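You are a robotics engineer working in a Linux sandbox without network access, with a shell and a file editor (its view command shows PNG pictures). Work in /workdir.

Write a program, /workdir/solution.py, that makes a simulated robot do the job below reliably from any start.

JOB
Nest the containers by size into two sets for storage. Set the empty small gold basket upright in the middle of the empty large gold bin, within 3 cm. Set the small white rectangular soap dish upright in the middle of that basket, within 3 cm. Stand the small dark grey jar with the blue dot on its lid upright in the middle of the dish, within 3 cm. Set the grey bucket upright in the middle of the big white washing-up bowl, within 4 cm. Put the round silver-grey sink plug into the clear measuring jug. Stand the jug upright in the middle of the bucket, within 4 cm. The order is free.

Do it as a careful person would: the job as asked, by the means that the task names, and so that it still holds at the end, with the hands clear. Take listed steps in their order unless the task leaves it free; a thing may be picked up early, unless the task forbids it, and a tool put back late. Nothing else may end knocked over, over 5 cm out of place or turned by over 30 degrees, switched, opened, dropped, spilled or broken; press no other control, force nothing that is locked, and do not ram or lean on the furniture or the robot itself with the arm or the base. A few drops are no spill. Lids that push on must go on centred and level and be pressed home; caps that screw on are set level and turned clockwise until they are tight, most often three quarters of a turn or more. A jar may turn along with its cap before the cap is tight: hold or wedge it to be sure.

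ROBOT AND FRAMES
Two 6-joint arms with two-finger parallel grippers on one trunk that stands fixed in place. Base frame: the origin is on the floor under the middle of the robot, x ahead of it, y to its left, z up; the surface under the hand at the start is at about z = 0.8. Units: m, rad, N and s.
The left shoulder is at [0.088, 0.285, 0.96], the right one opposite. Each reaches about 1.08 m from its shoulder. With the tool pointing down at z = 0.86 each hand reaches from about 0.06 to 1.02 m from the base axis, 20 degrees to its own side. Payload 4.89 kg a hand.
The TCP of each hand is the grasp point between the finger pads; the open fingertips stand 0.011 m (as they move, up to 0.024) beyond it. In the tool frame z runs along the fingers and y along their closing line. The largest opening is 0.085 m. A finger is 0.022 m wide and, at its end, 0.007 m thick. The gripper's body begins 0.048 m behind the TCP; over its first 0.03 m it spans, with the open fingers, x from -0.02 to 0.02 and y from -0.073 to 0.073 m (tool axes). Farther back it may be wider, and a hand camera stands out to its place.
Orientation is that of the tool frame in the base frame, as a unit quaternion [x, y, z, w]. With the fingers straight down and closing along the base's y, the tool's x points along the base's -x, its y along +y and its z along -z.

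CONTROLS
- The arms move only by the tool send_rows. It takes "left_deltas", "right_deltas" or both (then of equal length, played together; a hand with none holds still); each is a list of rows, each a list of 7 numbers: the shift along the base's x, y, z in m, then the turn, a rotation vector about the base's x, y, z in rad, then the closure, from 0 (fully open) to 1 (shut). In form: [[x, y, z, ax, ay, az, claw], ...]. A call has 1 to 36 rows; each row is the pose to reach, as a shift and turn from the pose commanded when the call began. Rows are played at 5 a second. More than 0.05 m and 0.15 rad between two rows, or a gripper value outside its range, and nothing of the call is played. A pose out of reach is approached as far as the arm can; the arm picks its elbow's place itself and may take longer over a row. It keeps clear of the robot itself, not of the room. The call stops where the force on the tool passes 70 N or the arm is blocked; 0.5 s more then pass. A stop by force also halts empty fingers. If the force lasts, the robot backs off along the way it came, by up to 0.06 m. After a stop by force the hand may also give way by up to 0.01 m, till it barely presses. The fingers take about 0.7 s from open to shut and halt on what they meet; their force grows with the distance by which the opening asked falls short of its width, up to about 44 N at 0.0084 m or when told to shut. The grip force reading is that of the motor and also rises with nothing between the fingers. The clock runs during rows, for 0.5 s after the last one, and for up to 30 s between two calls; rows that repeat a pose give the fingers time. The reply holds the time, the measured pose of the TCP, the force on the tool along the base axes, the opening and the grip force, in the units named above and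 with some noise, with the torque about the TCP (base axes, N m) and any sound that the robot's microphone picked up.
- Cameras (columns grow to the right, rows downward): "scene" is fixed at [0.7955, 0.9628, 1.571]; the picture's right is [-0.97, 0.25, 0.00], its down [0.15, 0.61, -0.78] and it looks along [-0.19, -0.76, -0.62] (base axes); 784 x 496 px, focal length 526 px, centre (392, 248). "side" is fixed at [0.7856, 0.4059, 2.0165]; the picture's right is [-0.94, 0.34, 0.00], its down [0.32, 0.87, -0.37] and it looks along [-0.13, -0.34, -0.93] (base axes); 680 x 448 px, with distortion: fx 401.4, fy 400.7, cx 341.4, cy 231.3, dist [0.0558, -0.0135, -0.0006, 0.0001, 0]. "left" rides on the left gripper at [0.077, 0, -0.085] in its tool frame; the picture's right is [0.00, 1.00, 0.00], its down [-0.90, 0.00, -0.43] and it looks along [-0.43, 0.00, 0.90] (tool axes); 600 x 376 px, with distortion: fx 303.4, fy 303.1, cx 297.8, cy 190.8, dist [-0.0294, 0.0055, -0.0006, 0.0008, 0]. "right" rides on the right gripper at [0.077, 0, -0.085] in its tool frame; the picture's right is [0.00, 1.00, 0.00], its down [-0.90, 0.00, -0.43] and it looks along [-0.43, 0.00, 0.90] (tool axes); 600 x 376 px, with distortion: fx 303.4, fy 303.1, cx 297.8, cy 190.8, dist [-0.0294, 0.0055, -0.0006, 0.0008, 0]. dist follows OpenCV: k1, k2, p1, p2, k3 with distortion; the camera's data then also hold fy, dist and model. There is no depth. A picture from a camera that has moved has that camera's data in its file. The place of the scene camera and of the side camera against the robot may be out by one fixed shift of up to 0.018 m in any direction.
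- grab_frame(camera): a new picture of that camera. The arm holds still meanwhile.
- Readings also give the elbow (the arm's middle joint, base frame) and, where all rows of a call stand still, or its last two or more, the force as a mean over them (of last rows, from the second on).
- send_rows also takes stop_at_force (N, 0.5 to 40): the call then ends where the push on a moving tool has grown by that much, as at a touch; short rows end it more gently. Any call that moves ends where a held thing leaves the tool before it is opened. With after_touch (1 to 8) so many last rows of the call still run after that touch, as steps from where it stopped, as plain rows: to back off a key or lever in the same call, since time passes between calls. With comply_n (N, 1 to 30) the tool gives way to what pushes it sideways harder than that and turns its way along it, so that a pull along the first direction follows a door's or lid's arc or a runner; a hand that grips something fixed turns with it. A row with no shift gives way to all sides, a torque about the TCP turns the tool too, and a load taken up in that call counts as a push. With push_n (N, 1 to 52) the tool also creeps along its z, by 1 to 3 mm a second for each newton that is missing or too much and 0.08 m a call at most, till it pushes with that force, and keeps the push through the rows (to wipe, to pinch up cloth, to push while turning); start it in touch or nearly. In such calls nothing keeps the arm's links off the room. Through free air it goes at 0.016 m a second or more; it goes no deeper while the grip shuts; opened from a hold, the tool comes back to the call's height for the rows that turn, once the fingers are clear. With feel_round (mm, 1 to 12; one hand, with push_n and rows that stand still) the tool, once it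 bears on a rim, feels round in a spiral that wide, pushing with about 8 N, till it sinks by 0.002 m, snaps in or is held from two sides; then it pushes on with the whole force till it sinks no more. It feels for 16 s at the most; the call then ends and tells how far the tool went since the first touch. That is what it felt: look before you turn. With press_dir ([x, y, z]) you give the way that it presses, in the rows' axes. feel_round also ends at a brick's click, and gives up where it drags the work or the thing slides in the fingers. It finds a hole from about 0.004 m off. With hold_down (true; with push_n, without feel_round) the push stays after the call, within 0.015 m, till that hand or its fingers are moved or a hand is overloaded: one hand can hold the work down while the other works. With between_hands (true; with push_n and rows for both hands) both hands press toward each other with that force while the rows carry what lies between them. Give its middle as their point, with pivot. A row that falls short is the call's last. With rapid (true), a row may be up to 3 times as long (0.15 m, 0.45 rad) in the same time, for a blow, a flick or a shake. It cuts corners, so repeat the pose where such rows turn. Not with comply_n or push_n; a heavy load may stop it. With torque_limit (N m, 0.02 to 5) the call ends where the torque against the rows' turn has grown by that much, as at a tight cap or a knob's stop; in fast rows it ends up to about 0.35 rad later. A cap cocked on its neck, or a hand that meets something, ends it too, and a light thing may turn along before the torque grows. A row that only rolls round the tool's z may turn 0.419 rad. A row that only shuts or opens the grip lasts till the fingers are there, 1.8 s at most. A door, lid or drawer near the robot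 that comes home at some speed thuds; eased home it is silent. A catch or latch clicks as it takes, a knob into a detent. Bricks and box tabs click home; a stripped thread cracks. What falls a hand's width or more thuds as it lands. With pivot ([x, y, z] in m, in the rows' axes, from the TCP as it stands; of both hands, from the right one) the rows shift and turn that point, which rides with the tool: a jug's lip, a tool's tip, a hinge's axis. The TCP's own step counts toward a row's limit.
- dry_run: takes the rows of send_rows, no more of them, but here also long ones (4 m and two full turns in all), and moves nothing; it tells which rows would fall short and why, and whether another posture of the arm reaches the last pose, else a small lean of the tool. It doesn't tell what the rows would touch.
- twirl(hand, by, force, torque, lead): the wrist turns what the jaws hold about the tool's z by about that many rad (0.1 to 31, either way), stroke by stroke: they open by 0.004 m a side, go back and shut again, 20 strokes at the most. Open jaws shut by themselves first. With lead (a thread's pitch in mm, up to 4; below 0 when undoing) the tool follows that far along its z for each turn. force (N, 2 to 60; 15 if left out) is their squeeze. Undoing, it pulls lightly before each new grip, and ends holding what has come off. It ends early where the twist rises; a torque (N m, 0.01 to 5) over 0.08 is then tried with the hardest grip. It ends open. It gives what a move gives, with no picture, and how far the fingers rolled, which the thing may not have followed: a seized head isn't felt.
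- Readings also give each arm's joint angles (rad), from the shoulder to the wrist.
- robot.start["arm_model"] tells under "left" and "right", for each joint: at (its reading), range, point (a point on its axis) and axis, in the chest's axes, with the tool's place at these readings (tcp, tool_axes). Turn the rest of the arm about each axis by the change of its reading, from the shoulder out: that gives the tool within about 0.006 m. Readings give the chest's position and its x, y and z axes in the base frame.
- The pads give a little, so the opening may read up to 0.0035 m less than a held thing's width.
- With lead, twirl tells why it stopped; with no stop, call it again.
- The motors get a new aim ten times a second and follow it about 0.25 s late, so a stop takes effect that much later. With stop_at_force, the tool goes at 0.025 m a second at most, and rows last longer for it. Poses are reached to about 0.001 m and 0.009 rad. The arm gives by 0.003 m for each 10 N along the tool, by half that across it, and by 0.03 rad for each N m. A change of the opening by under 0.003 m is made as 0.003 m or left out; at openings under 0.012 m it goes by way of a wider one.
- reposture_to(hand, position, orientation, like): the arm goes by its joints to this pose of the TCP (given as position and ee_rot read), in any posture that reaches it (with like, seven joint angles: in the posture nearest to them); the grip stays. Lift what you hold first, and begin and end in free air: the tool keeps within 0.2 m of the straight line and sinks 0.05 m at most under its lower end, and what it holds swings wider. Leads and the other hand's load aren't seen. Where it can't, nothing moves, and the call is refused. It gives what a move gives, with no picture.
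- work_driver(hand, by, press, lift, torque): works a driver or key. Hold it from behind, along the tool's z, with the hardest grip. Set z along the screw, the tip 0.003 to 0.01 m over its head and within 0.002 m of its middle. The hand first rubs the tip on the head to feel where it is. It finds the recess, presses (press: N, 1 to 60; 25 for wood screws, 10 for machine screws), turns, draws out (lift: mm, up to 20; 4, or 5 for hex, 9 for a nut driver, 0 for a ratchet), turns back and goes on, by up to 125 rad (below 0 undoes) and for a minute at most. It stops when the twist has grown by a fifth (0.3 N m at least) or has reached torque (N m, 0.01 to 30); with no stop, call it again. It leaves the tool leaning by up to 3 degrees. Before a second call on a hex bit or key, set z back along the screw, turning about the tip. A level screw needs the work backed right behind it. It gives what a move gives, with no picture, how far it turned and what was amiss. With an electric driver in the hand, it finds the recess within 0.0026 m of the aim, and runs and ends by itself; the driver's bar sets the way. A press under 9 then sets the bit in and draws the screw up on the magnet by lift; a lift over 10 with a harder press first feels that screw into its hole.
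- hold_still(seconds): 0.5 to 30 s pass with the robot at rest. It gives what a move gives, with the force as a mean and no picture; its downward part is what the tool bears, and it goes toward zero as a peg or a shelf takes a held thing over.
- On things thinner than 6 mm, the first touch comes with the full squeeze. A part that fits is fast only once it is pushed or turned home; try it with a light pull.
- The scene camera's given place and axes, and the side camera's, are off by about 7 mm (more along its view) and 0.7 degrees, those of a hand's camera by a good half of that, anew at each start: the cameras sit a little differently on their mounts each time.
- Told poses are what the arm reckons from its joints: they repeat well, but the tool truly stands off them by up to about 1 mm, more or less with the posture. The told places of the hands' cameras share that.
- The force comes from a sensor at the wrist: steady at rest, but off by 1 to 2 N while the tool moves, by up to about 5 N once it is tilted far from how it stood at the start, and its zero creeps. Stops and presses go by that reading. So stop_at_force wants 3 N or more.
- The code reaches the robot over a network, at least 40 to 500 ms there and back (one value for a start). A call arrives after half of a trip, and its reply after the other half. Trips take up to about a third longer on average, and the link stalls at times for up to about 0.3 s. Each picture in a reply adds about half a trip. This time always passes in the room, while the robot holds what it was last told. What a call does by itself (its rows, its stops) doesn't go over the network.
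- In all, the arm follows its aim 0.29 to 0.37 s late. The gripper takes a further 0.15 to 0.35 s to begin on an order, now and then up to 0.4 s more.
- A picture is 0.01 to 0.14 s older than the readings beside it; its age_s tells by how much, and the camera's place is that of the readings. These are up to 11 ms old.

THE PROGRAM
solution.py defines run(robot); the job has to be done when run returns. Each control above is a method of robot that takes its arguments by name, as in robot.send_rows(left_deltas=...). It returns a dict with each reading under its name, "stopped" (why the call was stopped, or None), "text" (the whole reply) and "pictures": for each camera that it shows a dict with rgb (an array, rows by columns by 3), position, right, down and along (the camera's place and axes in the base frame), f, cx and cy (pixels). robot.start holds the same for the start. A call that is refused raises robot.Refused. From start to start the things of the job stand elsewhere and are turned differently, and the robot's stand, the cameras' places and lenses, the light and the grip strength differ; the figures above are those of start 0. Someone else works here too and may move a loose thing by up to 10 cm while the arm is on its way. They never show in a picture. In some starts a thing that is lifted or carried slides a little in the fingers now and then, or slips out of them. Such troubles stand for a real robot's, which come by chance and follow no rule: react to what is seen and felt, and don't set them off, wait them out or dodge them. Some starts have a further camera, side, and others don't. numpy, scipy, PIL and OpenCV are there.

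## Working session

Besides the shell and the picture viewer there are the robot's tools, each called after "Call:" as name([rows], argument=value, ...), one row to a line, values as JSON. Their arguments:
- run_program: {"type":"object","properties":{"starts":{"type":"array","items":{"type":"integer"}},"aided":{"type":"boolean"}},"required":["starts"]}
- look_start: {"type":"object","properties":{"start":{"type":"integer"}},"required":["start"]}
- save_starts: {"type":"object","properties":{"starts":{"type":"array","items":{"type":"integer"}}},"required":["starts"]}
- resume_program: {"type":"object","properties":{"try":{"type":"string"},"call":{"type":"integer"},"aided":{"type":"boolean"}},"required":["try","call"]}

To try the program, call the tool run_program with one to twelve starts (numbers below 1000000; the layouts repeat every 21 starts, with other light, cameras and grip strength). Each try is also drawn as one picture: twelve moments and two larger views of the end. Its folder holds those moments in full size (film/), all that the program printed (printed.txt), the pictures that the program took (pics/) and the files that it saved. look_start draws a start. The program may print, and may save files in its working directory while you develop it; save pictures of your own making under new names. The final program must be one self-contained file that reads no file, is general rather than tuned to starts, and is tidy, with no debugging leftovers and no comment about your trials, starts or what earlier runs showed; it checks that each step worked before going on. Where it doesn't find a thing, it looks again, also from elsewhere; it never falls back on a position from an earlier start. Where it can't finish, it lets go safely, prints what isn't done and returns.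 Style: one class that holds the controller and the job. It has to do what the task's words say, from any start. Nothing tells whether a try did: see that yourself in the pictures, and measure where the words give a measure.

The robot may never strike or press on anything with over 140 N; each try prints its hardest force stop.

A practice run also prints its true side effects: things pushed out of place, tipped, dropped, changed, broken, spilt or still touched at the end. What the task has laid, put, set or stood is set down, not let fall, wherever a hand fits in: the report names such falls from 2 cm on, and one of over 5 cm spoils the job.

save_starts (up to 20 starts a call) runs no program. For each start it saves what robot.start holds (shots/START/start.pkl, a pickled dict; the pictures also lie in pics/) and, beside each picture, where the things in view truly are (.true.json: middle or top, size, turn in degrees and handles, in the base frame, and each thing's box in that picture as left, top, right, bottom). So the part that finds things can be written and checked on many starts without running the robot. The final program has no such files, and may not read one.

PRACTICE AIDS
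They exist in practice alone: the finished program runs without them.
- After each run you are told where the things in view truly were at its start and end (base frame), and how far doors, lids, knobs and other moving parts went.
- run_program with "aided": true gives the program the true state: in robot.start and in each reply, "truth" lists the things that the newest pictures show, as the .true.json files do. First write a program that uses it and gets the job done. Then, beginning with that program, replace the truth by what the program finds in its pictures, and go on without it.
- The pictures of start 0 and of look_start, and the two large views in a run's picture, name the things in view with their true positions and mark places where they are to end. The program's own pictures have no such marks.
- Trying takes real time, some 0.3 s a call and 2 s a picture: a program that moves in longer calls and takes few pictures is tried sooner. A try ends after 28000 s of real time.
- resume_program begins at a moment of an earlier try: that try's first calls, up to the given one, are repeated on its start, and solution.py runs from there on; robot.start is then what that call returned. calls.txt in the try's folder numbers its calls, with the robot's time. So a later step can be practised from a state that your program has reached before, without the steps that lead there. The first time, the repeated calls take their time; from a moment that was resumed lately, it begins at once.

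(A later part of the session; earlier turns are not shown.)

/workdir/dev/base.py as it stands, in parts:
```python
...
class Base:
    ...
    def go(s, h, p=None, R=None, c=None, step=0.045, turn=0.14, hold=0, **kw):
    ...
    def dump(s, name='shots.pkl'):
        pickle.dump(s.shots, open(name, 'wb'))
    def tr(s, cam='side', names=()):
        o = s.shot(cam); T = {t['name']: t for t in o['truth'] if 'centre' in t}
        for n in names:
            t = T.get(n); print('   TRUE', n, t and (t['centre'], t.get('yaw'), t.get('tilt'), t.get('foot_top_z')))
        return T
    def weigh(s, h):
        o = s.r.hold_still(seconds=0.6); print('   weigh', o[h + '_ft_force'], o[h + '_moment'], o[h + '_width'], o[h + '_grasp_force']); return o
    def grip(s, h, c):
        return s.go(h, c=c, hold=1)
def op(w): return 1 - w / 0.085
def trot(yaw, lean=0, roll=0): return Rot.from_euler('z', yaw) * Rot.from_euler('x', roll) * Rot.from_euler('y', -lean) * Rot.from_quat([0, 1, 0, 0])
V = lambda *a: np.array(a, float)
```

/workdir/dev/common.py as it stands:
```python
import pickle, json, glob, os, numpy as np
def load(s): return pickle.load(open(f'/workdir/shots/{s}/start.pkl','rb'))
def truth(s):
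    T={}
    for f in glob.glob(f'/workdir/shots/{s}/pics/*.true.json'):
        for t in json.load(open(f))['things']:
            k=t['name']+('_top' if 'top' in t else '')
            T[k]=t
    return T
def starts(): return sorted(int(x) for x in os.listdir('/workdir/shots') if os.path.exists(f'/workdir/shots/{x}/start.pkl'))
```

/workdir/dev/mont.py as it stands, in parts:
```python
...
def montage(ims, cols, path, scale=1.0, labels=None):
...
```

Call:
run_program(starts=[0], aided=true)

```text
start 0: the program ran to its end; ended at 68 s after 48 calls; force stops 0; side effects: tape basket is still touched; picture: runs/005_start0/film.png
truly, at the start (base frame, m): tape basket middle [0.467, 0.532, 0.859], turned -90.0 degrees; party goods bin top [1.05, 0.23, 0.803], turned -91.0 degrees; soap dish middle [0.381, 0.178, 0.81], turned -90.0 degrees; tape basket top [0.467, 0.532, 0.803], turned -90.0 degrees; cleaning putty jar middle [0.55, 0.28, 0.835], turned -90.0 degrees; soap dish top [0.381, 0.178, 0.805], turned -90.0 degrees; bucket middle [0.97, -0.08, 0.932], turned -90.0 degrees; basin top [0.565, -0.184, 0.804], turned 179.0 degrees; plug middle [0.786, -0.487, 0.813], turned 134.0 degrees; measuring jug middle [0.685, 0.15, 0.872], turned 0.0 degrees; bucket top [0.97, -0.08, 0.804], turned -90.0 degrees; cleaning putty jar lid middle [0.55, 0.28, 0.869], turned -90.0 degrees; washing up bowl middle [0.565, -0.184, 0.875], turned 179.0 degrees; bucket handle middle [0.837, -0.08, 1.038], turned to 93.0 degrees (shut 93.0, open -93.0); cleaning rag middle [0.684, 0.321, 0.805], its own corners [[0.62, 0.388, 0.801], [0.619, 0.385, 0.803], [0.616, 0.383, 0.805], [0.625, 0.389, 0.808]], 27% lying open; cleaning rag middle [0.67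, 0.576, 0.836], its own corners [[0.7, 0.649, 0.806], [0.696, 0.646, 0.805], [0.692, 0.646, 0.804], [0.682, 0.649, 0.804]], 11% lying open
truly, at the end (base frame, m): tape basket middle [0.467, 0.52, 0.933], turned -90.0 degrees; party goods bin top [1.05, 0.23, 0.803], turned -91.0 degrees; soap dish middle [0.463, 0.51, 0.888], turned -90.0 degrees; tape basket top [0.467, 0.508, 0.878], turned -90.0 degrees; cleaning putty jar middle [0.463, 0.517, 0.917], turned -90.0 degrees; soap dish top [0.463, 0.509, 0.883], turned -90.0 degrees; bucket middle [0.97, -0.08, 0.932], turned -90.0 degrees; basin top [0.565, -0.184, 0.804], turned 179.0 degrees; plug middle [0.786, -0.487, 0.813], turned 134.0 degrees; measuring jug middle [0.685, 0.15, 0.872], turned 0.0 degrees; bucket top [0.97, -0.08, 0.804], turned -90.0 degrees; cleaning putty jar lid middle [0.463, 0.525, 0.95], turned -90.0 degrees; cleaning rag middle [0.67, 0.576, 0.836], its own corners [[0.7, 0.649, 0.806], [0.696, 0.646, 0.805], [0.692, 0.646, 0.804], [0.682, 0.649, 0.804]], 11% lying open; cleaning rag middle [0.683, 0.574, 0.836], its own corners [[0.714, 0.641, 0.805], [0.711, 0.639, 0.804], [0.707, 0.639, 0.804], [0.701, 0.642, 0.807]], 13% lying open; cleaning rag middle [0.695, 0.579, 0.835], its own corners [[0.729, 0.644, 0.805], [0.726, 0.641, 0.804], [0.722, 0.641, 0.804], [0.716, 0.645, 0.806]], 15% lying open; cleaning rag middle [0.684, 0.321, 0.805], its own corners [[0.62, 0.388, 0.801], [0.619, 0.385, 0.803], [0.616, 0.383, 0.805], [0.625, 0.389, 0.808]], 27% lying open
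truly, parts that move: bucket handle turns from 93 (shut) to -93 (open) degrees: 93 at the start, 93 to 93 on the way, 93 at the end; staple remover handle turns from 0 (shut) to 16 (open) degrees: -0 at the start, -0 to -0 on the way, -0 at the end
[]
   weigh [0.2, 0.1, 0.7] [0.0, -0.01, 0.02] 0.0616 37.8
left t 51.2 to [0.464 0.532 0.849] at [0.4623, 0.5317, 0.8491] F [0.2, -0.2, 0.2] M [0.03, 0.02, 0.01] w 0.0756 0.1 stop None []
left t 53.5 to [0.463 0.532 1.   ] at [0.4618, 0.5311, 0.9998] F [-0.3, 0.2, -0.3] M [-0.02, -0.03, 0.01] w 0.0756 0.1 stop None []
   TRUE cleaning putty jar ([0.463, 0.532, 0.843], -90.0, 0, [0.808, 0.878])
   TRUE soap dish ([0.463, 0.532, 0.813], -90.0, 0, [0.803, 0.823])
   TRUE tape basket ([0.467, 0.532, 0.859], -90.0, 0, [0.8, 0.918])
left t 56.7 to [0.487 0.443 0.98 ] at [0.4861, 0.442, 0.9802] F [-1.0, 1.0, -0.7] M [-0.11, -0.11, 0.03] w 0.0397 0.0 stop None []
   weigh [-0.9, 1.3, -0.6] [-0.18, -0.09, 0.06] 0.0397 0.1
   TRUE cleaning putty jar ([0.463, 0.532, 0.843], -90.0, 0, [0.808, 0.878])
   TRUE soap dish ([0.463, 0.532, 0.813], -90.0, 0, [0.803, 0.823])
   TRUE tape basket ([0.467, 0.532, 0.859], -90.0, 0, [0.8, 0.918])
left t 59.7 to [0.487 0.443 0.907] at [0.4865, 0.4427, 0.907] F [-1.1, 0.9, -0.7] M [-0.13, -0.14, 0.06] w 0.0397 0.0 stop None []
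left t 61.4 to [0.487 0.443 0.907] at [0.4865, 0.4429, 0.9074] F [-0.6, 1.4, 0.4] M [0.42, -0.03, 0.01] w 0.0067 43.4 stop None []
   weigh [-0.5, 1.5, 0.5] [0.44, -0.05, 0.02] 0.0067 43.3
   TRUE cleaning putty jar ([0.463, 0.532, 0.843], -90.0, 0, [0.808, 0.878])
   TRUE soap dish ([0.464, 0.532, 0.813], -90.0, 0, [0.803, 0.823])
   TRUE tape basket ([0.467, 0.532, 0.859], -90.0, 0, [0.8, 0.919])
left t 64.4 to [0.487 0.443 0.95 ] at [0.4862, 0.4421, 0.9495] F [-0.5, 1.1, -4.9] M [-0.41, -0.1, 0.06] w 0.0067 43.5 stop None []
   weigh [-0.9, 1.0, -5.4] [-0.4, -0.14, 0.06] 0.0067 43.3
   TRUE cleaning putty jar ([0.463, 0.518, 0.867], -90.0, 13, [0.826, 0.907])
   TRUE soap dish ([0.463, 0.51, 0.837], -90.0, 13, [0.814, 0.861])
   TRUE tape basket ([0.467, 0.521, 0.882], -90.0, 13, [0.804, 0.961])
left t 67.0 to [0.487 0.443 1.   ] at [0.4863, 0.4422, 1.0002] F [-1.0, 0.7, -5.3] M [-0.38, -0.14, 0.0] w 0.0067 42.9 stop None []
   weigh [-1.1, 0.8, -4.9] [-0.38, -0.19, 0.0] 0.0067 43.4
   TRUE cleaning putty jar ([0.463, 0.517, 0.917], -90.0, 13, [0.877, 0.957])
   TRUE soap dish ([0.463, 0.51, 0.888], -90.0, 13, [0.864, 0.912])
   TRUE tape basket ([0.467, 0.52, 0.933], -90.0, 13, [0.854, 1.011])
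   TRUE cleaning putty jar ([0.463, 0.517, 0.917], -90.0, 13, [0.877, 0.957])
   TRUE soap dish ([0.463, 0.51, 0.888], -90.0, 13, [0.864, 0.912])
   TRUE tape basket ([0.467, 0.52, 0.933], -90.0, 13, [0.854, 1.011])
```

```bash
cd /workdir; cut -c1-170 runs/005_start0/printed.txt | head -42; cd dev; python3 -c "
from common import *; from mont import *
S=pickle.load(open('../runs/005_start0/shots.pkl','rb'))
montage([s['rgb'] for s in S[:-1]]+[cv2.resize(S[-1]['rgb'],(600,376))],3,'../view/a.png',scale=0.8,labels=list(range(len(S))))
"
```

```text
right t 2.1 to [ 0.45 -0.4   1.25] at [0.4494, -0.3994, 1.25] F [0.1, 0.5, -0.2] M [-0.06, 0.03, -0.01] w 0.0853 0.1 stop None []
left t 5.2 to [0.422 0.168 0.9  ] at [0.4208, 0.1682, 0.8998] F [0.0, 0.0, 0.0] M [-0.02, -0.02, 0.0] w 0.0305 0.0 stop None []
   weigh [-0.1, 0.1, 0.1] [-0.03, -0.03, 0.0] 0.0305 0.1
left t 8.1 to [0.422 0.168 0.833] at [0.4213, 0.1684, 0.8327] F [0.3, 0.2, 0.1] M [-0.02, 0.04, 0.0] w 0.0305 0.0 stop None []
left t 9.8 to [0.422 0.168 0.833] at [0.4214, 0.1684, 0.8326] F [0.6, 0.3, 0.1] M [-0.01, 0.02, -0.03] w 0.0049 41.4 stop None []
   weigh [0.4, 0.3, 0.1] [-0.03, 0.07, 0.01] 0.0049 41.3
left t 13.0 to [0.422 0.168 0.96 ] at [0.4216, 0.1686, 0.9597] F [0.3, 0.0, -2.0] M [-0.02, -0.01, 0.0] w 0.0049 41.9 stop None []
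   weigh [0.2, -0.1, -2.1] [0.01, -0.04, 0.0] 0.0049 41.4
   TRUE soap dish ([0.381, 0.178, 0.937], -90.0, 0, [0.927, 0.947])
left t 17.6 to [0.504 0.522 0.96 ] at [0.5037, 0.5222, 0.9607] F [0.3, -0.4, -1.8] M [0.02, -0.02, 0.01] w 0.0049 41.7 stop None []
   TRUE soap dish ([0.464, 0.531, 0.938], -90.0, 0, [0.927, 0.948])
left t 19.8 to [0.504 0.522 0.85 ] at [0.5031, 0.5223, 0.8501] F [0.0, 0.3, -1.2] M [-0.07, -0.06, 0.03] w 0.0049 42.2 stop None []
   weigh [-0.3, 0.3, -1.4] [-0.07, -0.11, 0.02] 0.0049 41.3
left t 22.6 to [0.504 0.522 0.825] at [0.5038, 0.5224, 0.8357] F [0.1, 0.1, -1.6] M [-0.02, -0.06, 0.02] w 0.0049 42.0 stop stopped in row 6 (left hand): the force on the
   weigh [0.4, 0.0, -1.8] [0.0, -0.02, 0.03] 0.0049 41.9
left t 25.3 to [0.504 0.522 0.836] at [0.5038, 0.5224, 0.8361] F [0.3, 0.1, -0.3] M [-0.01, 0.03, 0.01] w 0.0159 0.1 stop None []
left t 27.6 to [0.504 0.522 0.98 ] at [0.5029, 0.5213, 0.9808] F [0.0, -0.1, -0.5] M [0.04, -0.03, 0.03] w 0.0159 0.0 stop None []
   TRUE soap dish ([0.463, 0.532, 0.813], -90.0, 0, [0.803, 0.823])
   TRUE tape basket ([0.467, 0.532, 0.859], -90.0, 0, [0.8, 0.918])
left t 30.4 to [0.55 0.28 0.98] at [0.5499, 0.2798, 0.9803] F [-0.2, 0.3, 0.1] M [-0.02, -0.04, 0.01] w 0.0853 0.0 stop None []
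   weigh [-0.2, 0.4, 0.0] [-0.04, -0.04, 0.02] 0.0853 0.0
left t 34.1 to [0.55 0.28 0.84] at [0.5503, 0.2798, 0.8405] F [-0.1, 0.0, 0.5] M [0.01, -0.02, 0.02] w 0.0853 0.1 stop None []
left t 36.4 to [0.55 0.28 0.84] at [0.5502, 0.2797, 0.8407] F [-0.1, 0.4, 0.5] M [-0.04, -0.02, 0.0] w 0.0621 40.4 stop None []
left t 38.7 to [0.55 0.28 0.98] at [0.5501, 0.28, 0.9801] F [0.0, 0.3, -1.3] M [-0.03, -0.01, -0.01] w 0.0621 38.7 stop None []
   weigh [-0.4, 0.4, -1.0] [-0.05, -0.07, -0.02] 0.0621 38.8
   TRUE cleaning putty jar ([0.55, 0.28, 0.974], -90.0, 0, [0.939, 1.009])
   TRUE cleaning putty jar lid ([0.55, 0.28, 1.008], -90.0, 0, [1.001, 1.014])
left t 42.5 to [0.463 0.532 0.98 ] at [0.4631, 0.5318, 0.9805] F [-0.1, -0.1, -1.4] M [0.05, -0.04, -0.01] w 0.0616 38.2 stop None []
   TRUE cleaning putty jar ([0.463, 0.532, 0.975], -90.0, 0, [0.939, 1.01])
   TRUE cleaning putty jar lid ([0.463, 0.532, 1.008], -90.0, 0, [1.002, 1.015])
left t 44.7 to [0.463 0.532 0.865] at [0.4632, 0.5319, 0.8651] F [-0.2, 0.3, -0.6] M [-0.02, -0.03, -0.01] w 0.0616 37.9 stop None []
   weigh [-0.2, 0.1, -0.8] [0.0, -0.03, -0.01] 0.0616 37.4
left t 47.6 to [0.463 0.532 0.835] at [0.4635, 0.5322, 0.849] F [0.2, -0.4, 1.1] M [0.02, -0.04, 0.01] w 0.0616 37.5 stop stopped in row 6 (left hand): the force on the t
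   weigh [0.2, 0.1, 0.7] [0.0, -0.01, 0.02] 0.0616 37.8
left t 51.2 to [0.464 0.532 0.849] at [0.4623, 0.5317, 0.8491] F [0.2, -0.2, 0.2] M [0.03, 0.02, 0.01] w 0.0756 0.1 stop None []
left t 53.5 to [0.463 0.532 1.   ] at [0.4618, 0.5311, 0.9998] F [-0.3, 0.2, -0.3] M [-0.02, -0.03, 0.01] w 0.0756 0.1 stop None []
   TRUE cleaning putty jar ([0.463, 0.532, 0.843], -90.0, 0, [0.808, 0.878])
   TRUE soap dish ([0.463, 0.532, 0.813], -90.0, 0, [0.803, 0.823])
   TRUE tape basket ([0.467, 0.532, 0.859], -90.0, 0, [0.8, 0.918])
left t 56.7 to [0.487 0.443 0.98 ] at [0.4861, 0.442, 0.9802] F [-1.0, 1.0, -0.7] M [-0.11, -0.11, 0.03] w 0.0397 0.0 stop None []
   weigh [-0.9, 1.3, -0.6] [-0.18, -0.09, 0.06] 0.0397 0.1
   TRUE cleaning putty jar ([0.463, 0.532, 0.843], -90.0, 0, [0.808, 0.878])
```

View /workdir/view/a.png

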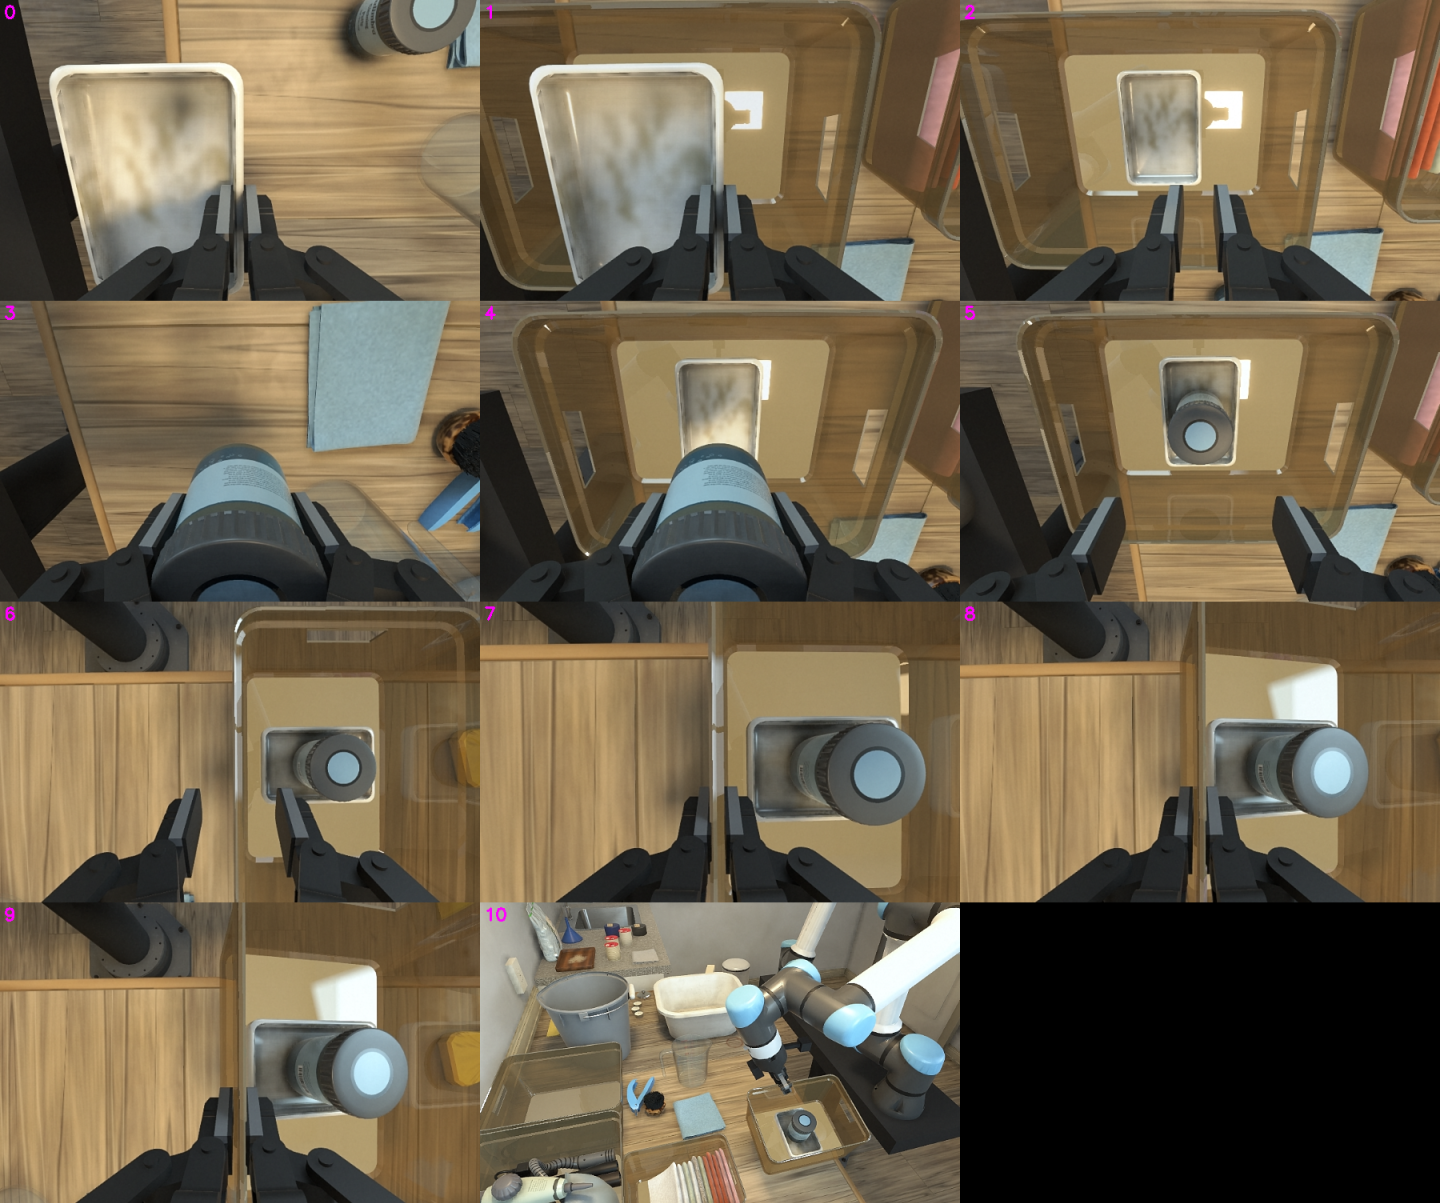

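```bash
cd /workdir; cat >> dev/base.py <<'E'
def arm_state(h, p, R):
    """spare reach (m) and wrist angle, relative to the arm's plane"""
    side = 1 if h == 'left' else -1
    M = R.as_matrix(); z = M[:, 2]
    w = np.array(p) - 0.2421 * z - [0.06, 0.42 * side, 0.96]
    head = np.arctan2(w[1], w[0]) + side * np.arcsin(0.1271 / np.hypot(w[0], w[1]))
    n = np.array([-np.sin(head), np.cos(head), 0]); out = np.array([np.cos(head), np.sin(head), 0])
    a5 = np.cross(z, n); a5 /= np.linalg.norm(a5)
    w1 = w - 0.1 * a5
    return 0.817 - np.hypot(w1 @ out, w1[2]), np.arctan2(-(a5 @ M[:, 1]), -(a5 @ M[:, 0])), head
E
cd dev; python3 -c "
from base import *; import pickle
for s in pickle.load(open('../runs/004_start0/shots.pkl','rb')): pass
from common import *
for s in (0,1,4):
  d=load(s)
  for h in ('left','right'): print(arm_state(h,d[h+'_position'],Rot.from_quat(d[h+'_ee_rot'])),d[h+'_joint angles'])
print(arm_state('left',[0.7649, 0.2215, 1.2442],trot(0)),arm_state('right',[0.7438, -0.15, 1.2479],trot(0)))
for bx,by in ((1.05,.13),(1.05,.23),(1.0,.23),(.95,.13)):
  for lean in (.35,.44,.52):
    a=arm_state('left',[bx-0.055,by+.075,1.09],trot(-np.pi+.12,-lean,0.15)); b=arm_state('left',[bx-0.03,by+.075,.91],trot(-np.pi+.12,-lean,0))
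    print(bx,by,lean,np.round(a,3),np.round(b,3))
"; cd ..; cat dev/base.py > solution.py; cat >> solution.py <<'E'

def run(robot):
    b = Base(robot); h = 'left'
    binc = V(1.05, 0.23); names = ['cleaning putty jar', 'soap dish', 'tape basket']
    def carry(c, z, yaw, roll, **k):
        g = V(*c, z) + Rot.from_euler('z', yaw).apply([0.02, -0.089, 0])
        print(arm_state(h, g, trot(yaw, -0.44, roll)))
        o = b.go(h, g, trot(yaw, -0.44, roll), **k); print(o['left_joint angles'])
    carry([0.467, 0.532], 1.09, 0, 0.19, step=0.02, turn=0.05); b.weigh(h); b.tr('left', names)
    carry([0.55, 0.45], 1.09, -1.0, 0.19, step=0.02, turn=0.1)
    carry([0.65, 0.35], 1.09, -2.0, 0.19, step=0.02, turn=0.1)
    carry([0.75, 0.25], 1.09, -3.02, 0.19, step=0.02, turn=0.1); b.weigh(h); b.tr('left', names)
    carry(binc + [-0.02, -0.012], 1.09, -3.02, 0.19, step=0.02); b.weigh(h); b.tr('left', names)
    carry(binc + [-0.005, -0.012], 0.98, -3.02, 0.1, step=0.01); b.weigh(h); b.tr('left', names)
    carry(binc + [-0.005, -0.012], 0.93, -3.02, 0.03, step=0.005); b.weigh(h); b.tr('left', names)
    carry(binc + [-0.005, -0.012], 0.90, -3.02, 0.03, step=0.004, stop_at_force=6); b.weigh(h); b.tr('left', names)
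    b.grip(h, op(0.022)); b.weigh(h); b.tr('left', names)
    b.go(h, b.p[h] + [-0.02, 0, 0.12], step=0.01); b.tr('left', names)
    b.go(h, [0.7, 0.35, 1.15], trot(-1.5, 0)); b.go(h, [0.45, 0.5, 1.2], trot(0, 0))
    # bucket: right-hand rim, fingers leaning forward
    h = 'right'; names = ['bucket', 'bucket handle']
    c = V(0.97, -0.08); az = np.radians(-100)
    yaw = az + np.pi / 2
    R = trot(yaw, 0.35, 0.12)
    g = c + 0.131 * V(np.cos(az), np.sin(az))
    print(arm_state(h, [*g, 1.05], R))
    b.go(h, [g[0] - 0.03, g[1], 1.13], R, op(0.06)); b.weigh(h); b.tr('right', names)
    b.go(h, [*g, 1.053], step=0.01, hold=1); b.weigh(h); b.tr('right', names)
    b.grip(h, 1); b.weigh(h); b.tr('right', names)
    b.go(h, [g[0] - 0.02, g[1], 1.11], step=0.01); b.weigh(h); b.tr('right', names); b.tr('scene', names)
    b.dump()
E
```

```text
(np.float64(0.24731853271345472), np.float64(-0.18780950459781132), np.float64(0.18580950526447756)) [-0.202, -0.143, 0.0, 1.604, 1.461, 1.571, -0.204]
(np.float64(0.20819710201084674), np.float64(-0.40921595801736227), np.float64(0.4152172979515525)) [0.401, 0.009, 0.0, 1.466, 1.477, 1.573, 0.396]
(np.float64(0.21382674952677327), np.float64(0.16262708745423482), np.float64(-0.1646251929311614)) [0.15, -0.016, 0.0, 1.485, 1.471, 1.569, 0.15]
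(np.float64(0.2162560242038063), np.float64(-0.15094951260789524), np.float64(0.1529498111840466)) [0.14, -0.026, 0.0, 1.496, 1.468, 1.571, 0.138]
(np.float64(0.19487445825538285), np.float64(0.038934346867283094), np.float64(-0.038934424657385)) [0.024, 0.047, 0.0, 1.415, 1.463, 1.571, 0.026]
(np.float64(0.18040042007244472), np.float64(-0.4953105210709803), np.float64(0.49531083749010013)) [0.48, -0.113, 0.0, 1.361, 1.244, 1.571, 0.48]
(np.float64(0.0028236027523843577), np.float64(0.10004957222226177), np.float64(-0.10004957222226177)) (np.float64(-0.0017838743548779235), np.float64(-0.2023038460351248), np.float64(0.20230384603512483))
1.05 0.13 0.35 [-0.014 -2.907 -0.075] [ 1.000e-03 -2.925e+00 -1.100e-01]
1.05 0.13 0.44 [ 0.006 -2.896 -0.081] [ 0.02  -2.928 -0.115]
1.05 0.13 0.52 [ 0.023 -2.888 -0.087] [ 0.034 -2.932 -0.12 ]
1.05 0.23 0.35 [ 1.000e-03 -3.017e+00  4.200e-02] [ 2.100e-02 -3.031e+00  2.000e-03]
1.05 0.23 0.44 [ 0.023 -3.004  0.039] [ 0.04  -3.033 -0.   ]
1.05 0.23 0.52 [ 0.04  -2.993  0.036] [ 5.500e-02 -3.035e+00 -3.000e-03]
1.0 0.23 0.35 [ 0.047 -3.019  0.045] [ 7.000e-02 -3.031e+00  3.000e-03]
1.0 0.23 0.44 [ 0.069 -3.006  0.042] [ 0.089 -3.033 -0.   ]
1.0 0.23 0.52 [ 0.087 -2.995  0.038] [ 1.040e-01 -3.035e+00 -3.000e-03]
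0.95 0.13 0.35 [ 0.076 -2.897 -0.085] [ 0.097 -2.912 -0.124]
0.95 0.13 0.44 [ 0.097 -2.886 -0.092] [ 0.116 -2.914 -0.13 ]
0.95 0.13 0.52 [ 0.114 -2.878 -0.099] [ 0.131 -2.918 -0.136]
```

Call:
resume_program(try="005_start0", call=45, aided=true)

```text
start 0: the program ran to its end; ended at 124 s after 40 calls; force stops 0; side effects: bucket is still touched; bucket/bail is still touched; picture: runs/006_start0/film.png
truly, at the start (base frame, m): tape basket middle [0.467, 0.532, 0.859], turned -90.0 degrees; party goods bin top [1.05, 0.23, 0.803], turned -91.0 degrees; soap dish middle [0.381, 0.178, 0.81], turned -90.0 degrees; tape basket top [0.467, 0.532, 0.803], turned -90.0 degrees; cleaning putty jar middle [0.55, 0.28, 0.835], turned -90.0 degrees; soap dish top [0.381, 0.178, 0.805], turned -90.0 degrees; bucket middle [0.97, -0.08, 0.932], turned -90.0 degrees; basin top [0.565, -0.184, 0.804], turned 179.0 degrees; plug middle [0.786, -0.487, 0.813], turned 134.0 degrees; measuring jug middle [0.685, 0.15, 0.872], turned 0.0 degrees; bucket top [0.97, -0.08, 0.804], turned -90.0 degrees; cleaning putty jar lid middle [0.55, 0.28, 0.869], turned -90.0 degrees; washing up bowl middle [0.565, -0.184, 0.875], turned 179.0 degrees; bucket handle middle [0.837, -0.08, 1.038], turned to 93.0 degrees (shut 93.0, open -93.0); cleaning rag middle [0.684, 0.321, 0.805], its own corners [[0.62, 0.388, 0.801], [0.619, 0.385, 0.803], [0.616, 0.383, 0.805], [0.625, 0.389, 0.808]], 27% lying open; cleaning rag middle [0.67, 0.576, 0.836], its own corners [[0.7, 0.649, 0.806], [0.696, 0.646, 0.805], [0.692, 0.646, 0.804], [0.682, 0.649, 0.804]], 11% lying open
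truly, at the end (base frame, m): tape basket middle [1.044, 0.218, 0.862], turned 98.0 degrees; party goods bin top [1.05, 0.229, 0.803], turned -91.0 degrees; soap dish middle [1.048, 0.219, 0.816], turned 98.0 degrees; tape basket top [1.044, 0.218, 0.806], turned 98.0 degrees; cleaning putty jar middle [1.048, 0.218, 0.846], turned 98.0 degrees; soap dish top [1.048, 0.219, 0.811], turned 98.0 degrees; bucket middle [0.952, -0.076, 0.984], turned -90.0 degrees; basin top [0.565, -0.184, 0.804], turned 179.0 degrees; plug middle [0.786, -0.487, 0.813], turned 134.0 degrees; measuring jug middle [0.685, 0.15, 0.872], turned 0.0 degrees; bucket top [0.951, -0.081, 0.856], turned -90.0 degrees; bucket handle middle [0.82, -0.073, 1.09], turned to 93.0 degrees (shut 93.0, open -93.0); tealight middle [0.82, -0.3, 0.808], turned -90.0 degrees; tealight middle [0.832, -0.345, 0.808], turned -50.0 degrees; cleaning rag middle [1.05, -0.36, 0.801], its own corners [[0.91, -0.485, 0.801], [1.19, -0.486, 0.801], [1.19, -0.235, 0.801], [0.91, -0.235, 0.801]], 100% lying open; tealight middle [0.82, -0.39, 0.808], turned -10.0 degrees
truly, parts that move: bucket handle turns from 93 (shut) to -93 (open) degrees: 93 at the start, 93 to 93 on the way, 93 at the end; staple remover handle turns from 0 (shut) to 16 (open) degrees: -0 at the start, -0 to -0 on the way, -0 at the end
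98.3 to [1.012 0.303 0.91 ] at [1.0126, 0.3035, 0.9099] F [0.8, -0.4, 1.2] M [0.07, 0.17, 0.07] w 0.0219 0.0 stop None []
   weigh [0.9, -0.3, 1.1] [0.05, 0.18, 0.05] 0.0219 0.1
   TRUE cleaning putty jar ([1.048, 0.218, 0.846], 98.0, 0, [0.811, 0.881])
   TRUE soap dish ([1.048, 0.219, 0.816], 98.0, 0, [0.806, 0.826])
   TRUE tape basket ([1.044, 0.218, 0.862], 98.0, 0, [0.803, 0.921])
left t 102.8 to [0.992 0.303 1.03 ] at [0.9926, 0.3037, 1.0294] F [1.0, -0.8, 0.5] M [0.09, 0.16, 0.08] w 0.0219 0.0 stop None []
   TRUE cleaning putty jar ([1.048, 0.218, 0.846], 98.0, 0, [0.811, 0.881])
   TRUE soap dish ([1.048, 0.219, 0.816], 98.0, 0, [0.806, 0.826])
   TRUE tape basket ([1.044, 0.218, 0.862], 98.0, 0, [0.803, 0.921])
left t 106.0 to [0.7  0.35 1.15] at [0.6999, 0.3497, 1.1498] F [0.1, 0.0, -0.1] M [0.01, 0.03, 0.01] w 0.0219 0.1 stop None []
left t 108.9 to [0.45 0.5  1.2 ] at [0.4503, 0.5005, 1.2] F [0.3, 0.1, 0.3] M [0.01, 0.05, -0.02] w 0.0219 0.0 stop None []
(np.float64(0.0427922046301511), np.float64(-0.2878307741840552), np.float64(0.0884278661954018))
right t 112.0 to [ 0.917 -0.209  1.13 ] at [0.9165, -0.2087, 1.1312] F [0.4, 0.4, 0.3] M [-0.01, 0.05, -0.06] w 0.0605 0.1 stop None []
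   weigh [-0.1, -0.2, 0.3] [0.07, 0.0, -0.03] 0.0605 0.0
   TRUE bucket ([0.97, -0.08, 0.932], -90.0, 0, [0.8, 1.065])
   TRUE bucket handle ([0.837, -0.08, 1.038], None, None, None)
right t 116.0 to [ 0.947 -0.209  1.053] at [0.947, -0.2094, 1.0529] F [0.0, -0.2, 0.3] M [0.06, 0.01, -0.04] w 0.0605 0.0 stop None []
   weigh [0.0, -0.3, 0.3] [0.07, 0.01, -0.04] 0.0605 0.0
   TRUE bucket ([0.97, -0.08, 0.932], -90.0, 0, [0.8, 1.065])
   TRUE bucket handle ([0.837, -0.08, 1.038], None, None, None)
right t 119.0 to [ 0.947 -0.209  1.053] at [0.9468, -0.2093, 1.053] F [-1.1, -0.7, 0.3] M [0.21, -0.07, 0.14] w 0.0192 43.5 stop None []
   weigh [-1.1, -0.4, 0.2] [0.24, -0.05, 0.17] 0.0192 43.6
   TRUE bucket ([0.971, -0.072, 0.933], -89.0, 0, [0.8, 1.065])
   TRUE bucket handle ([0.838, -0.073, 1.038], None, None, None)
right t 122.3 to [ 0.927 -0.209  1.11 ] at [0.9274, -0.2093, 1.1094] F [0.3, -0.4, -4.4] M [-0.45, 0.05, -0.03] w 0.0192 43.5 stop None []
   weigh [0.4, -0.4, -4.5] [-0.44, 0.05, -0.02] 0.0192 44.0
   TRUE bucket ([0.952, -0.076, 0.984], -90.0, 2, [0.846, 1.122])
   TRUE bucket handle ([0.82, -0.073, 1.09], None, None, None)
   TRUE bucket ([0.952, -0.076, 0.984], -90.0, 2, [0.846, 1.122])
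   TRUE bucket handle ([0.82, -0.073, 1.09], None, None, None)
```

```bash
cd /workdir; grep -v "soap dish\|putty" runs/006_start0/printed.txt | cut -c1-170 | head -48; cd dev; python3 -c "
from common import *; from mont import *
S=pickle.load(open('../runs/006_start0/shots.pkl','rb'))
S=[S[i] for i in (1,2,3,5,7,8,9,10,11)]
montage([s['rgb'] for s in S],3,'../view/a.png',scale=0.8,labels=list(range(len(S))))
"
```

```text
(np.float64(0.2452411676984113), np.float64(-0.11142756708976942), np.float64(0.20733311791954706))
left t 68.6 to [0.487 0.443 1.09 ] at [0.4867, 0.4434, 1.0891] F [-0.7, 1.2, -5.2] M [-0.47, -0.1, 0.03] w 0.0067 43.2 stop None []
[-0.222, 0.072, 0.0, 1.602, 1.274, 1.833, -0.126]
   weigh [-0.8, 1.1, -5.4] [-0.46, -0.12, 0.02] 0.0067 43.5
   TRUE tape basket ([0.467, 0.533, 1.037], -90.0, 2, [0.975, 1.1])
(np.float64(0.3154794227840938), np.float64(-0.8923548773805128), np.float64(-0.037691855764445115))
left t 72.7 to [0.486 0.385 1.09 ] at [0.4853, 0.3853, 1.0894] F [0.1, 0.3, -4.8] M [-0.24, 0.26, 0.05] w 0.0067 43.6 stop None []
[0.023, -0.084, 0.0, 1.829, 1.634, 2.039, -0.915]
(np.float64(0.36655026151423487), np.float64(-2.0147191452517967), np.float64(-0.0014287786566006266))
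left t 75.3 to [0.561 0.369 1.09 ] at [0.5604, 0.3696, 1.0895] F [0.4, -0.2, -3.5] M [0.13, 0.42, 0.11] w 0.0067 43.8 stop None []
[-0.012, -0.12, 0.0, 1.984, 2.229, 1.894, -2.039]
(np.float64(0.27524560618355787), np.float64(-3.0683809590322397), np.float64(0.13089829411731418))
left t 78.5 to [0.719 0.336 1.09 ] at [0.7174, 0.3359, 1.0891] F [1.0, -0.5, -3.5] M [0.37, 0.28, 0.03] w 0.0067 43.8 stop None []
[-0.14, 0.168, 0.0, 1.712, 2.335, 1.4, -3.058]
   weigh [1.1, -1.0, -3.0] [0.45, 0.34, 0.07] 0.0067 43.9
   TRUE tape basket ([0.749, 0.25, 1.037], 98.0, 2, [0.973, 1.101])
(np.float64(0.020800746120137603), np.float64(-2.9925859052409773), np.float64(0.047701083167402875))
left t 83.5 to [0.999 0.304 1.09 ] at [0.9968, 0.3033, 1.0893] F [0.7, -0.5, -2.7] M [0.39, 0.3, 0.03] w 0.0067 43.2 stop None []
[-0.052, 0.944, 0.0, 0.496, 1.902, 1.44, -2.978]
   weigh [1.0, -0.2, -2.8] [0.38, 0.33, 0.02] 0.0067 42.3
   TRUE tape basket ([1.028, 0.218, 1.037], 98.0, 3, [0.974, 1.101])
(np.float64(0.035939494334019995), np.float64(-3.010442465732776), np.float64(0.023839232691870438))
left t 87.9 to [1.014 0.304 0.98 ] at [1.0127, 0.3033, 0.9798] F [1.1, -0.8, -2.3] M [0.43, 0.39, 0.09] w 0.0067 43.2 stop None []
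[-0.031, 1.019, 0.0, 0.625, 2.094, 1.52, -2.998]
   weigh [1.0, -0.8, -2.4] [0.42, 0.36, 0.09] 0.0067 43.7
   TRUE tape basket ([1.043, 0.223, 0.92], 98.0, 7, [0.85, 0.991])
(np.float64(0.04304148820034659), np.float64(-3.0241752046950676), np.float64(0.00591302339876934))
left t 91.8 to [1.014 0.304 0.93 ] at [1.012, 0.3043, 0.9307] F [1.4, 0.5, 0.6] M [-0.02, 0.18, 0.13] w 0.0067 42.8 stop None []
[-0.016, 1.049, 0.0, 0.695, 2.194, 1.583, -3.009]
   weigh [1.0, 0.2, 0.3] [0.05, 0.13, 0.14] 0.0067 43.6
   TRUE tape basket ([1.043, 0.224, 0.872], 98.0, 7, [0.801, 0.942])
(np.float64(0.04814809598335079), np.float64(-3.0241752046950676), np.float64(0.00591302339876934))
left t 95.3 to [1.014 0.304 0.9  ] at [1.0121, 0.3034, 0.9099] F [0.7, -0.6, -0.1] M [-0.1, 0.11, 0.05] w 0.0065 42.7 stop stopped in row 8 (left hand): the force on the 
[-0.017, 1.059, 0.0, 0.726, 2.239, 1.571, -3.007]
   weigh [1.0, -0.9, 0.6] [-0.2, 0.09, 0.05] 0.0065 43.1
   TRUE tape basket ([1.044, 0.218, 0.863], 98.0, 0, [0.803, 0.922])
left t 98.3 to [1.012 0.303 0.91 ] at [1.0126, 0.3035, 0.9099] F [0.8, -0.4, 1.2] M [0.07, 0.17, 0.07] w 0.0219 0.0 stop None []
   weigh [0.9, -0.3, 1.1] [0.05, 0.18, 0.05] 0.0219 0.1
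   TRUE tape basket ([1.044, 0.218, 0.862], 98.0, 0, [0.803, 0.921])
left t 102.8 to [0.992 0.303 1.03 ] at [0.9926, 0.3037, 1.0294] F [1.0, -0.8, 0.5] M [0.09, 0.16, 0.08] w 0.0219 0.0 stop None []
   TRUE tape basket ([1.044, 0.218, 0.862], 98.0, 0, [0.803, 0.921])
left t 106.0 to [0.7  0.35 1.15] at [0.6999, 0.3497, 1.1498] F [0.1, 0.0, -0.1] M [0.01, 0.03, 0.01] w 0.0219 0.1 stop None []
left t 108.9 to [0.45 0.5  1.2 ] at [0.4503, 0.5005, 1.2] F [0.3, 0.1, 0.3] M [0.01, 0.05, -0.02] w 0.0219 0.0 stop None []
(np.float64(0.0427922046301511), np.float64(-0.2878307741840552), np.float64(0.0884278661954018))
right t 112.0 to [ 0.917 -0.209  1.13 ] at [0.9165, -0.2087, 1.1312] F [0.4, 0.4, 0.3] M [-0.01, 0.05, -0.06] w 0.0605 0.1 stop None []
   weigh [-0.1, -0.2, 0.3] [0.07, 0.0, -0.03] 0.0605 0.0
   TRUE bucket ([0.97, -0.08, 0.932], -90.0, 0, [0.8, 1.065])
   TRUE bucket handle ([0.837, -0.08, 1.038], None, None, None)
```

View /workdir/view/a.png

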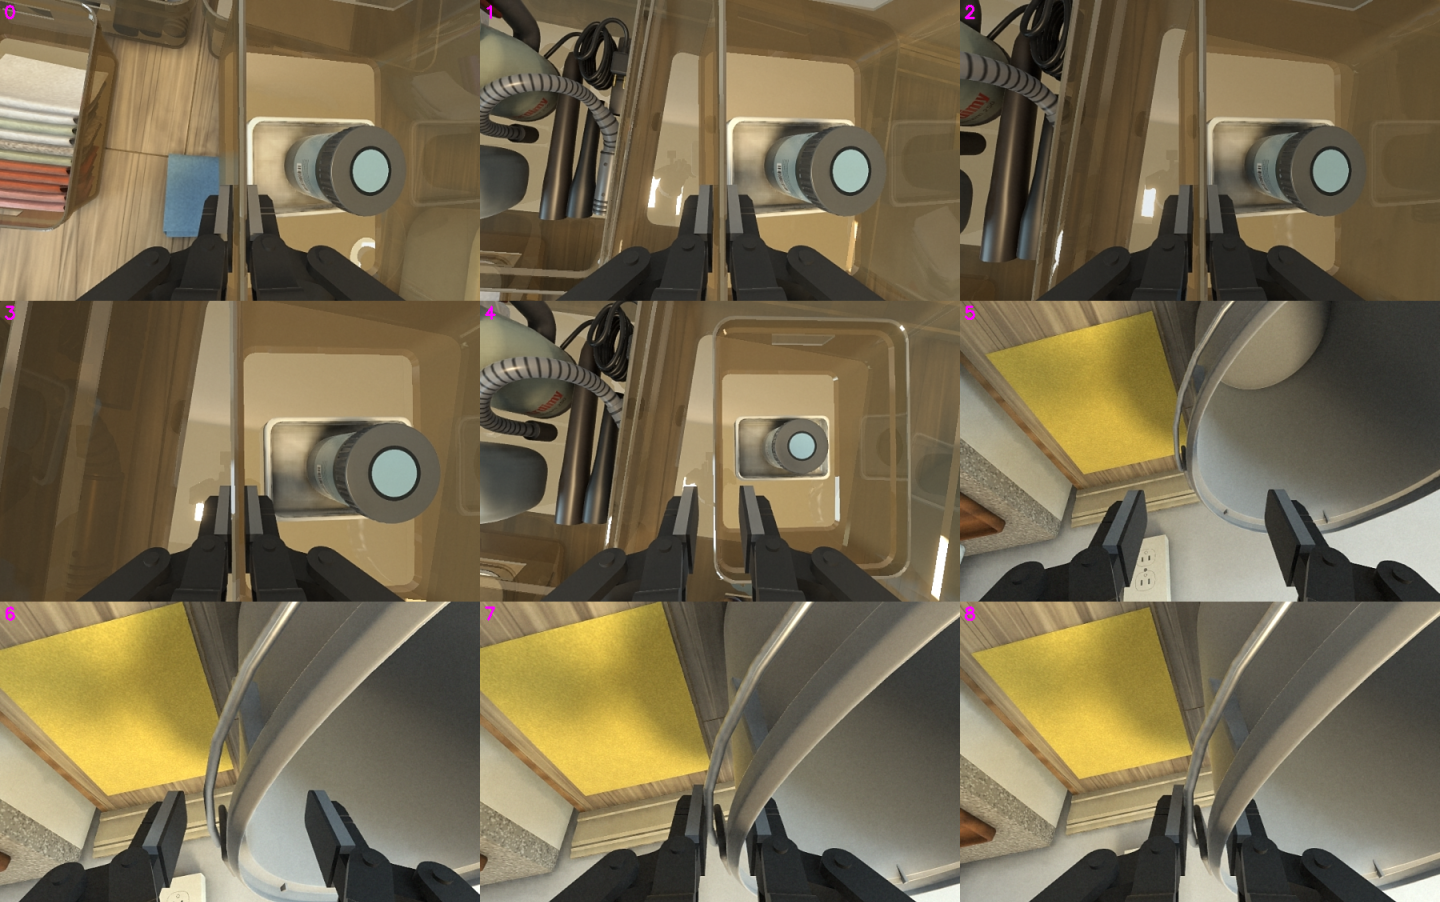

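```bash
cd /workdir; tail -4 runs/006_start0/calls.txt; cat dev/base.py > solution.py; cat >> solution.py <<'E'

def run(robot):
    b = Base(robot); h = 'right'; names = ['bucket']
    b.c['left'] = op(0.022)
    bowl = V(0.565, -0.184); off = b.p[h][:2] - [0.952, -0.076]
    b.go(h, b.p[h] + [-0.06, 0, 0.115], step=0.02)
    b.go(h, [*(bowl + off), 1.225], step=0.03); b.weigh(h); b.tr('right', names)
    b.go(h, [*(bowl + off), 1.08], step=0.02)
    b.go(h, [*(bowl + off), 1.05], step=0.004, stop_at_force=7); b.weigh(h); b.tr('right', names)
    b.grip(h, op(0.045)); b.go(h, b.p[h] + [0, 0, 0.08], step=0.02); b.tr('right', names)
    names = ['plug', 'measuring jug']
    plug = V(0.786, -0.487); jug = V(0.67, 0.15)
    b.go(h, [0.7, -0.45, 1.15], trot(-np.pi / 2, -0.0))
    b.go(h, [*plug, 0.9], c=op(0.04)); b.weigh(h); b.tr('right', names)
    b.go(h, [*plug, 0.840], step=0.01, hold=1); b.grip(h, 1); b.weigh(h); b.tr('right', names)
    b.go(h, [*plug, 1.12], step=0.03); b.weigh(h); b.tr('right', names)
    b.go(h, [0.76, -0.1, 1.12]); b.go(h, [*jug, 1.0], trot(np.pi/2)); b.weigh(h); b.tr('right', names)
    b.go(h, [*jug, 0.91], step=0.02, hold=1); b.weigh(h); b.tr('right', names)
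    b.go(h, [*jug, 0.87], step=0.003, stop_at_force=3); b.weigh(h); b.tr('right', names)
    b.go(h, b.p[h] + [0, 0, 0.003], hold=1)
    b.grip(h, op(0.028)); b.weigh(h); b.tr('right', names)
    b.go(h, [*jug, 1.0], step=0.02); b.tr('right', names)
    az = np.radians(-40); g = jug + 0.0585 * V(np.cos(az), np.sin(az))
    R = trot(az + np.pi / 2, 0, 0.07)
    print(arm_state(h, [*g, 1.0], R))
    b.go(h, [*g, 0.99], R, op(0.035)); b.weigh(h); b.tr('right', names)
    b.go(h, [*g, 0.936], step=0.01, hold=1); b.grip(h, 1); b.weigh(h); b.tr('right', names)
    b.go(h, [*g, 1.0], step=0.01); b.weigh(h); b.tr('right', names); b.tr('scene', names)
    b.dump()
E
```

```text
82 122.3 s send_rows
83 123.5 s hold_still
84 123.6 s grab_frame
85 123.7 s grab_frame
```

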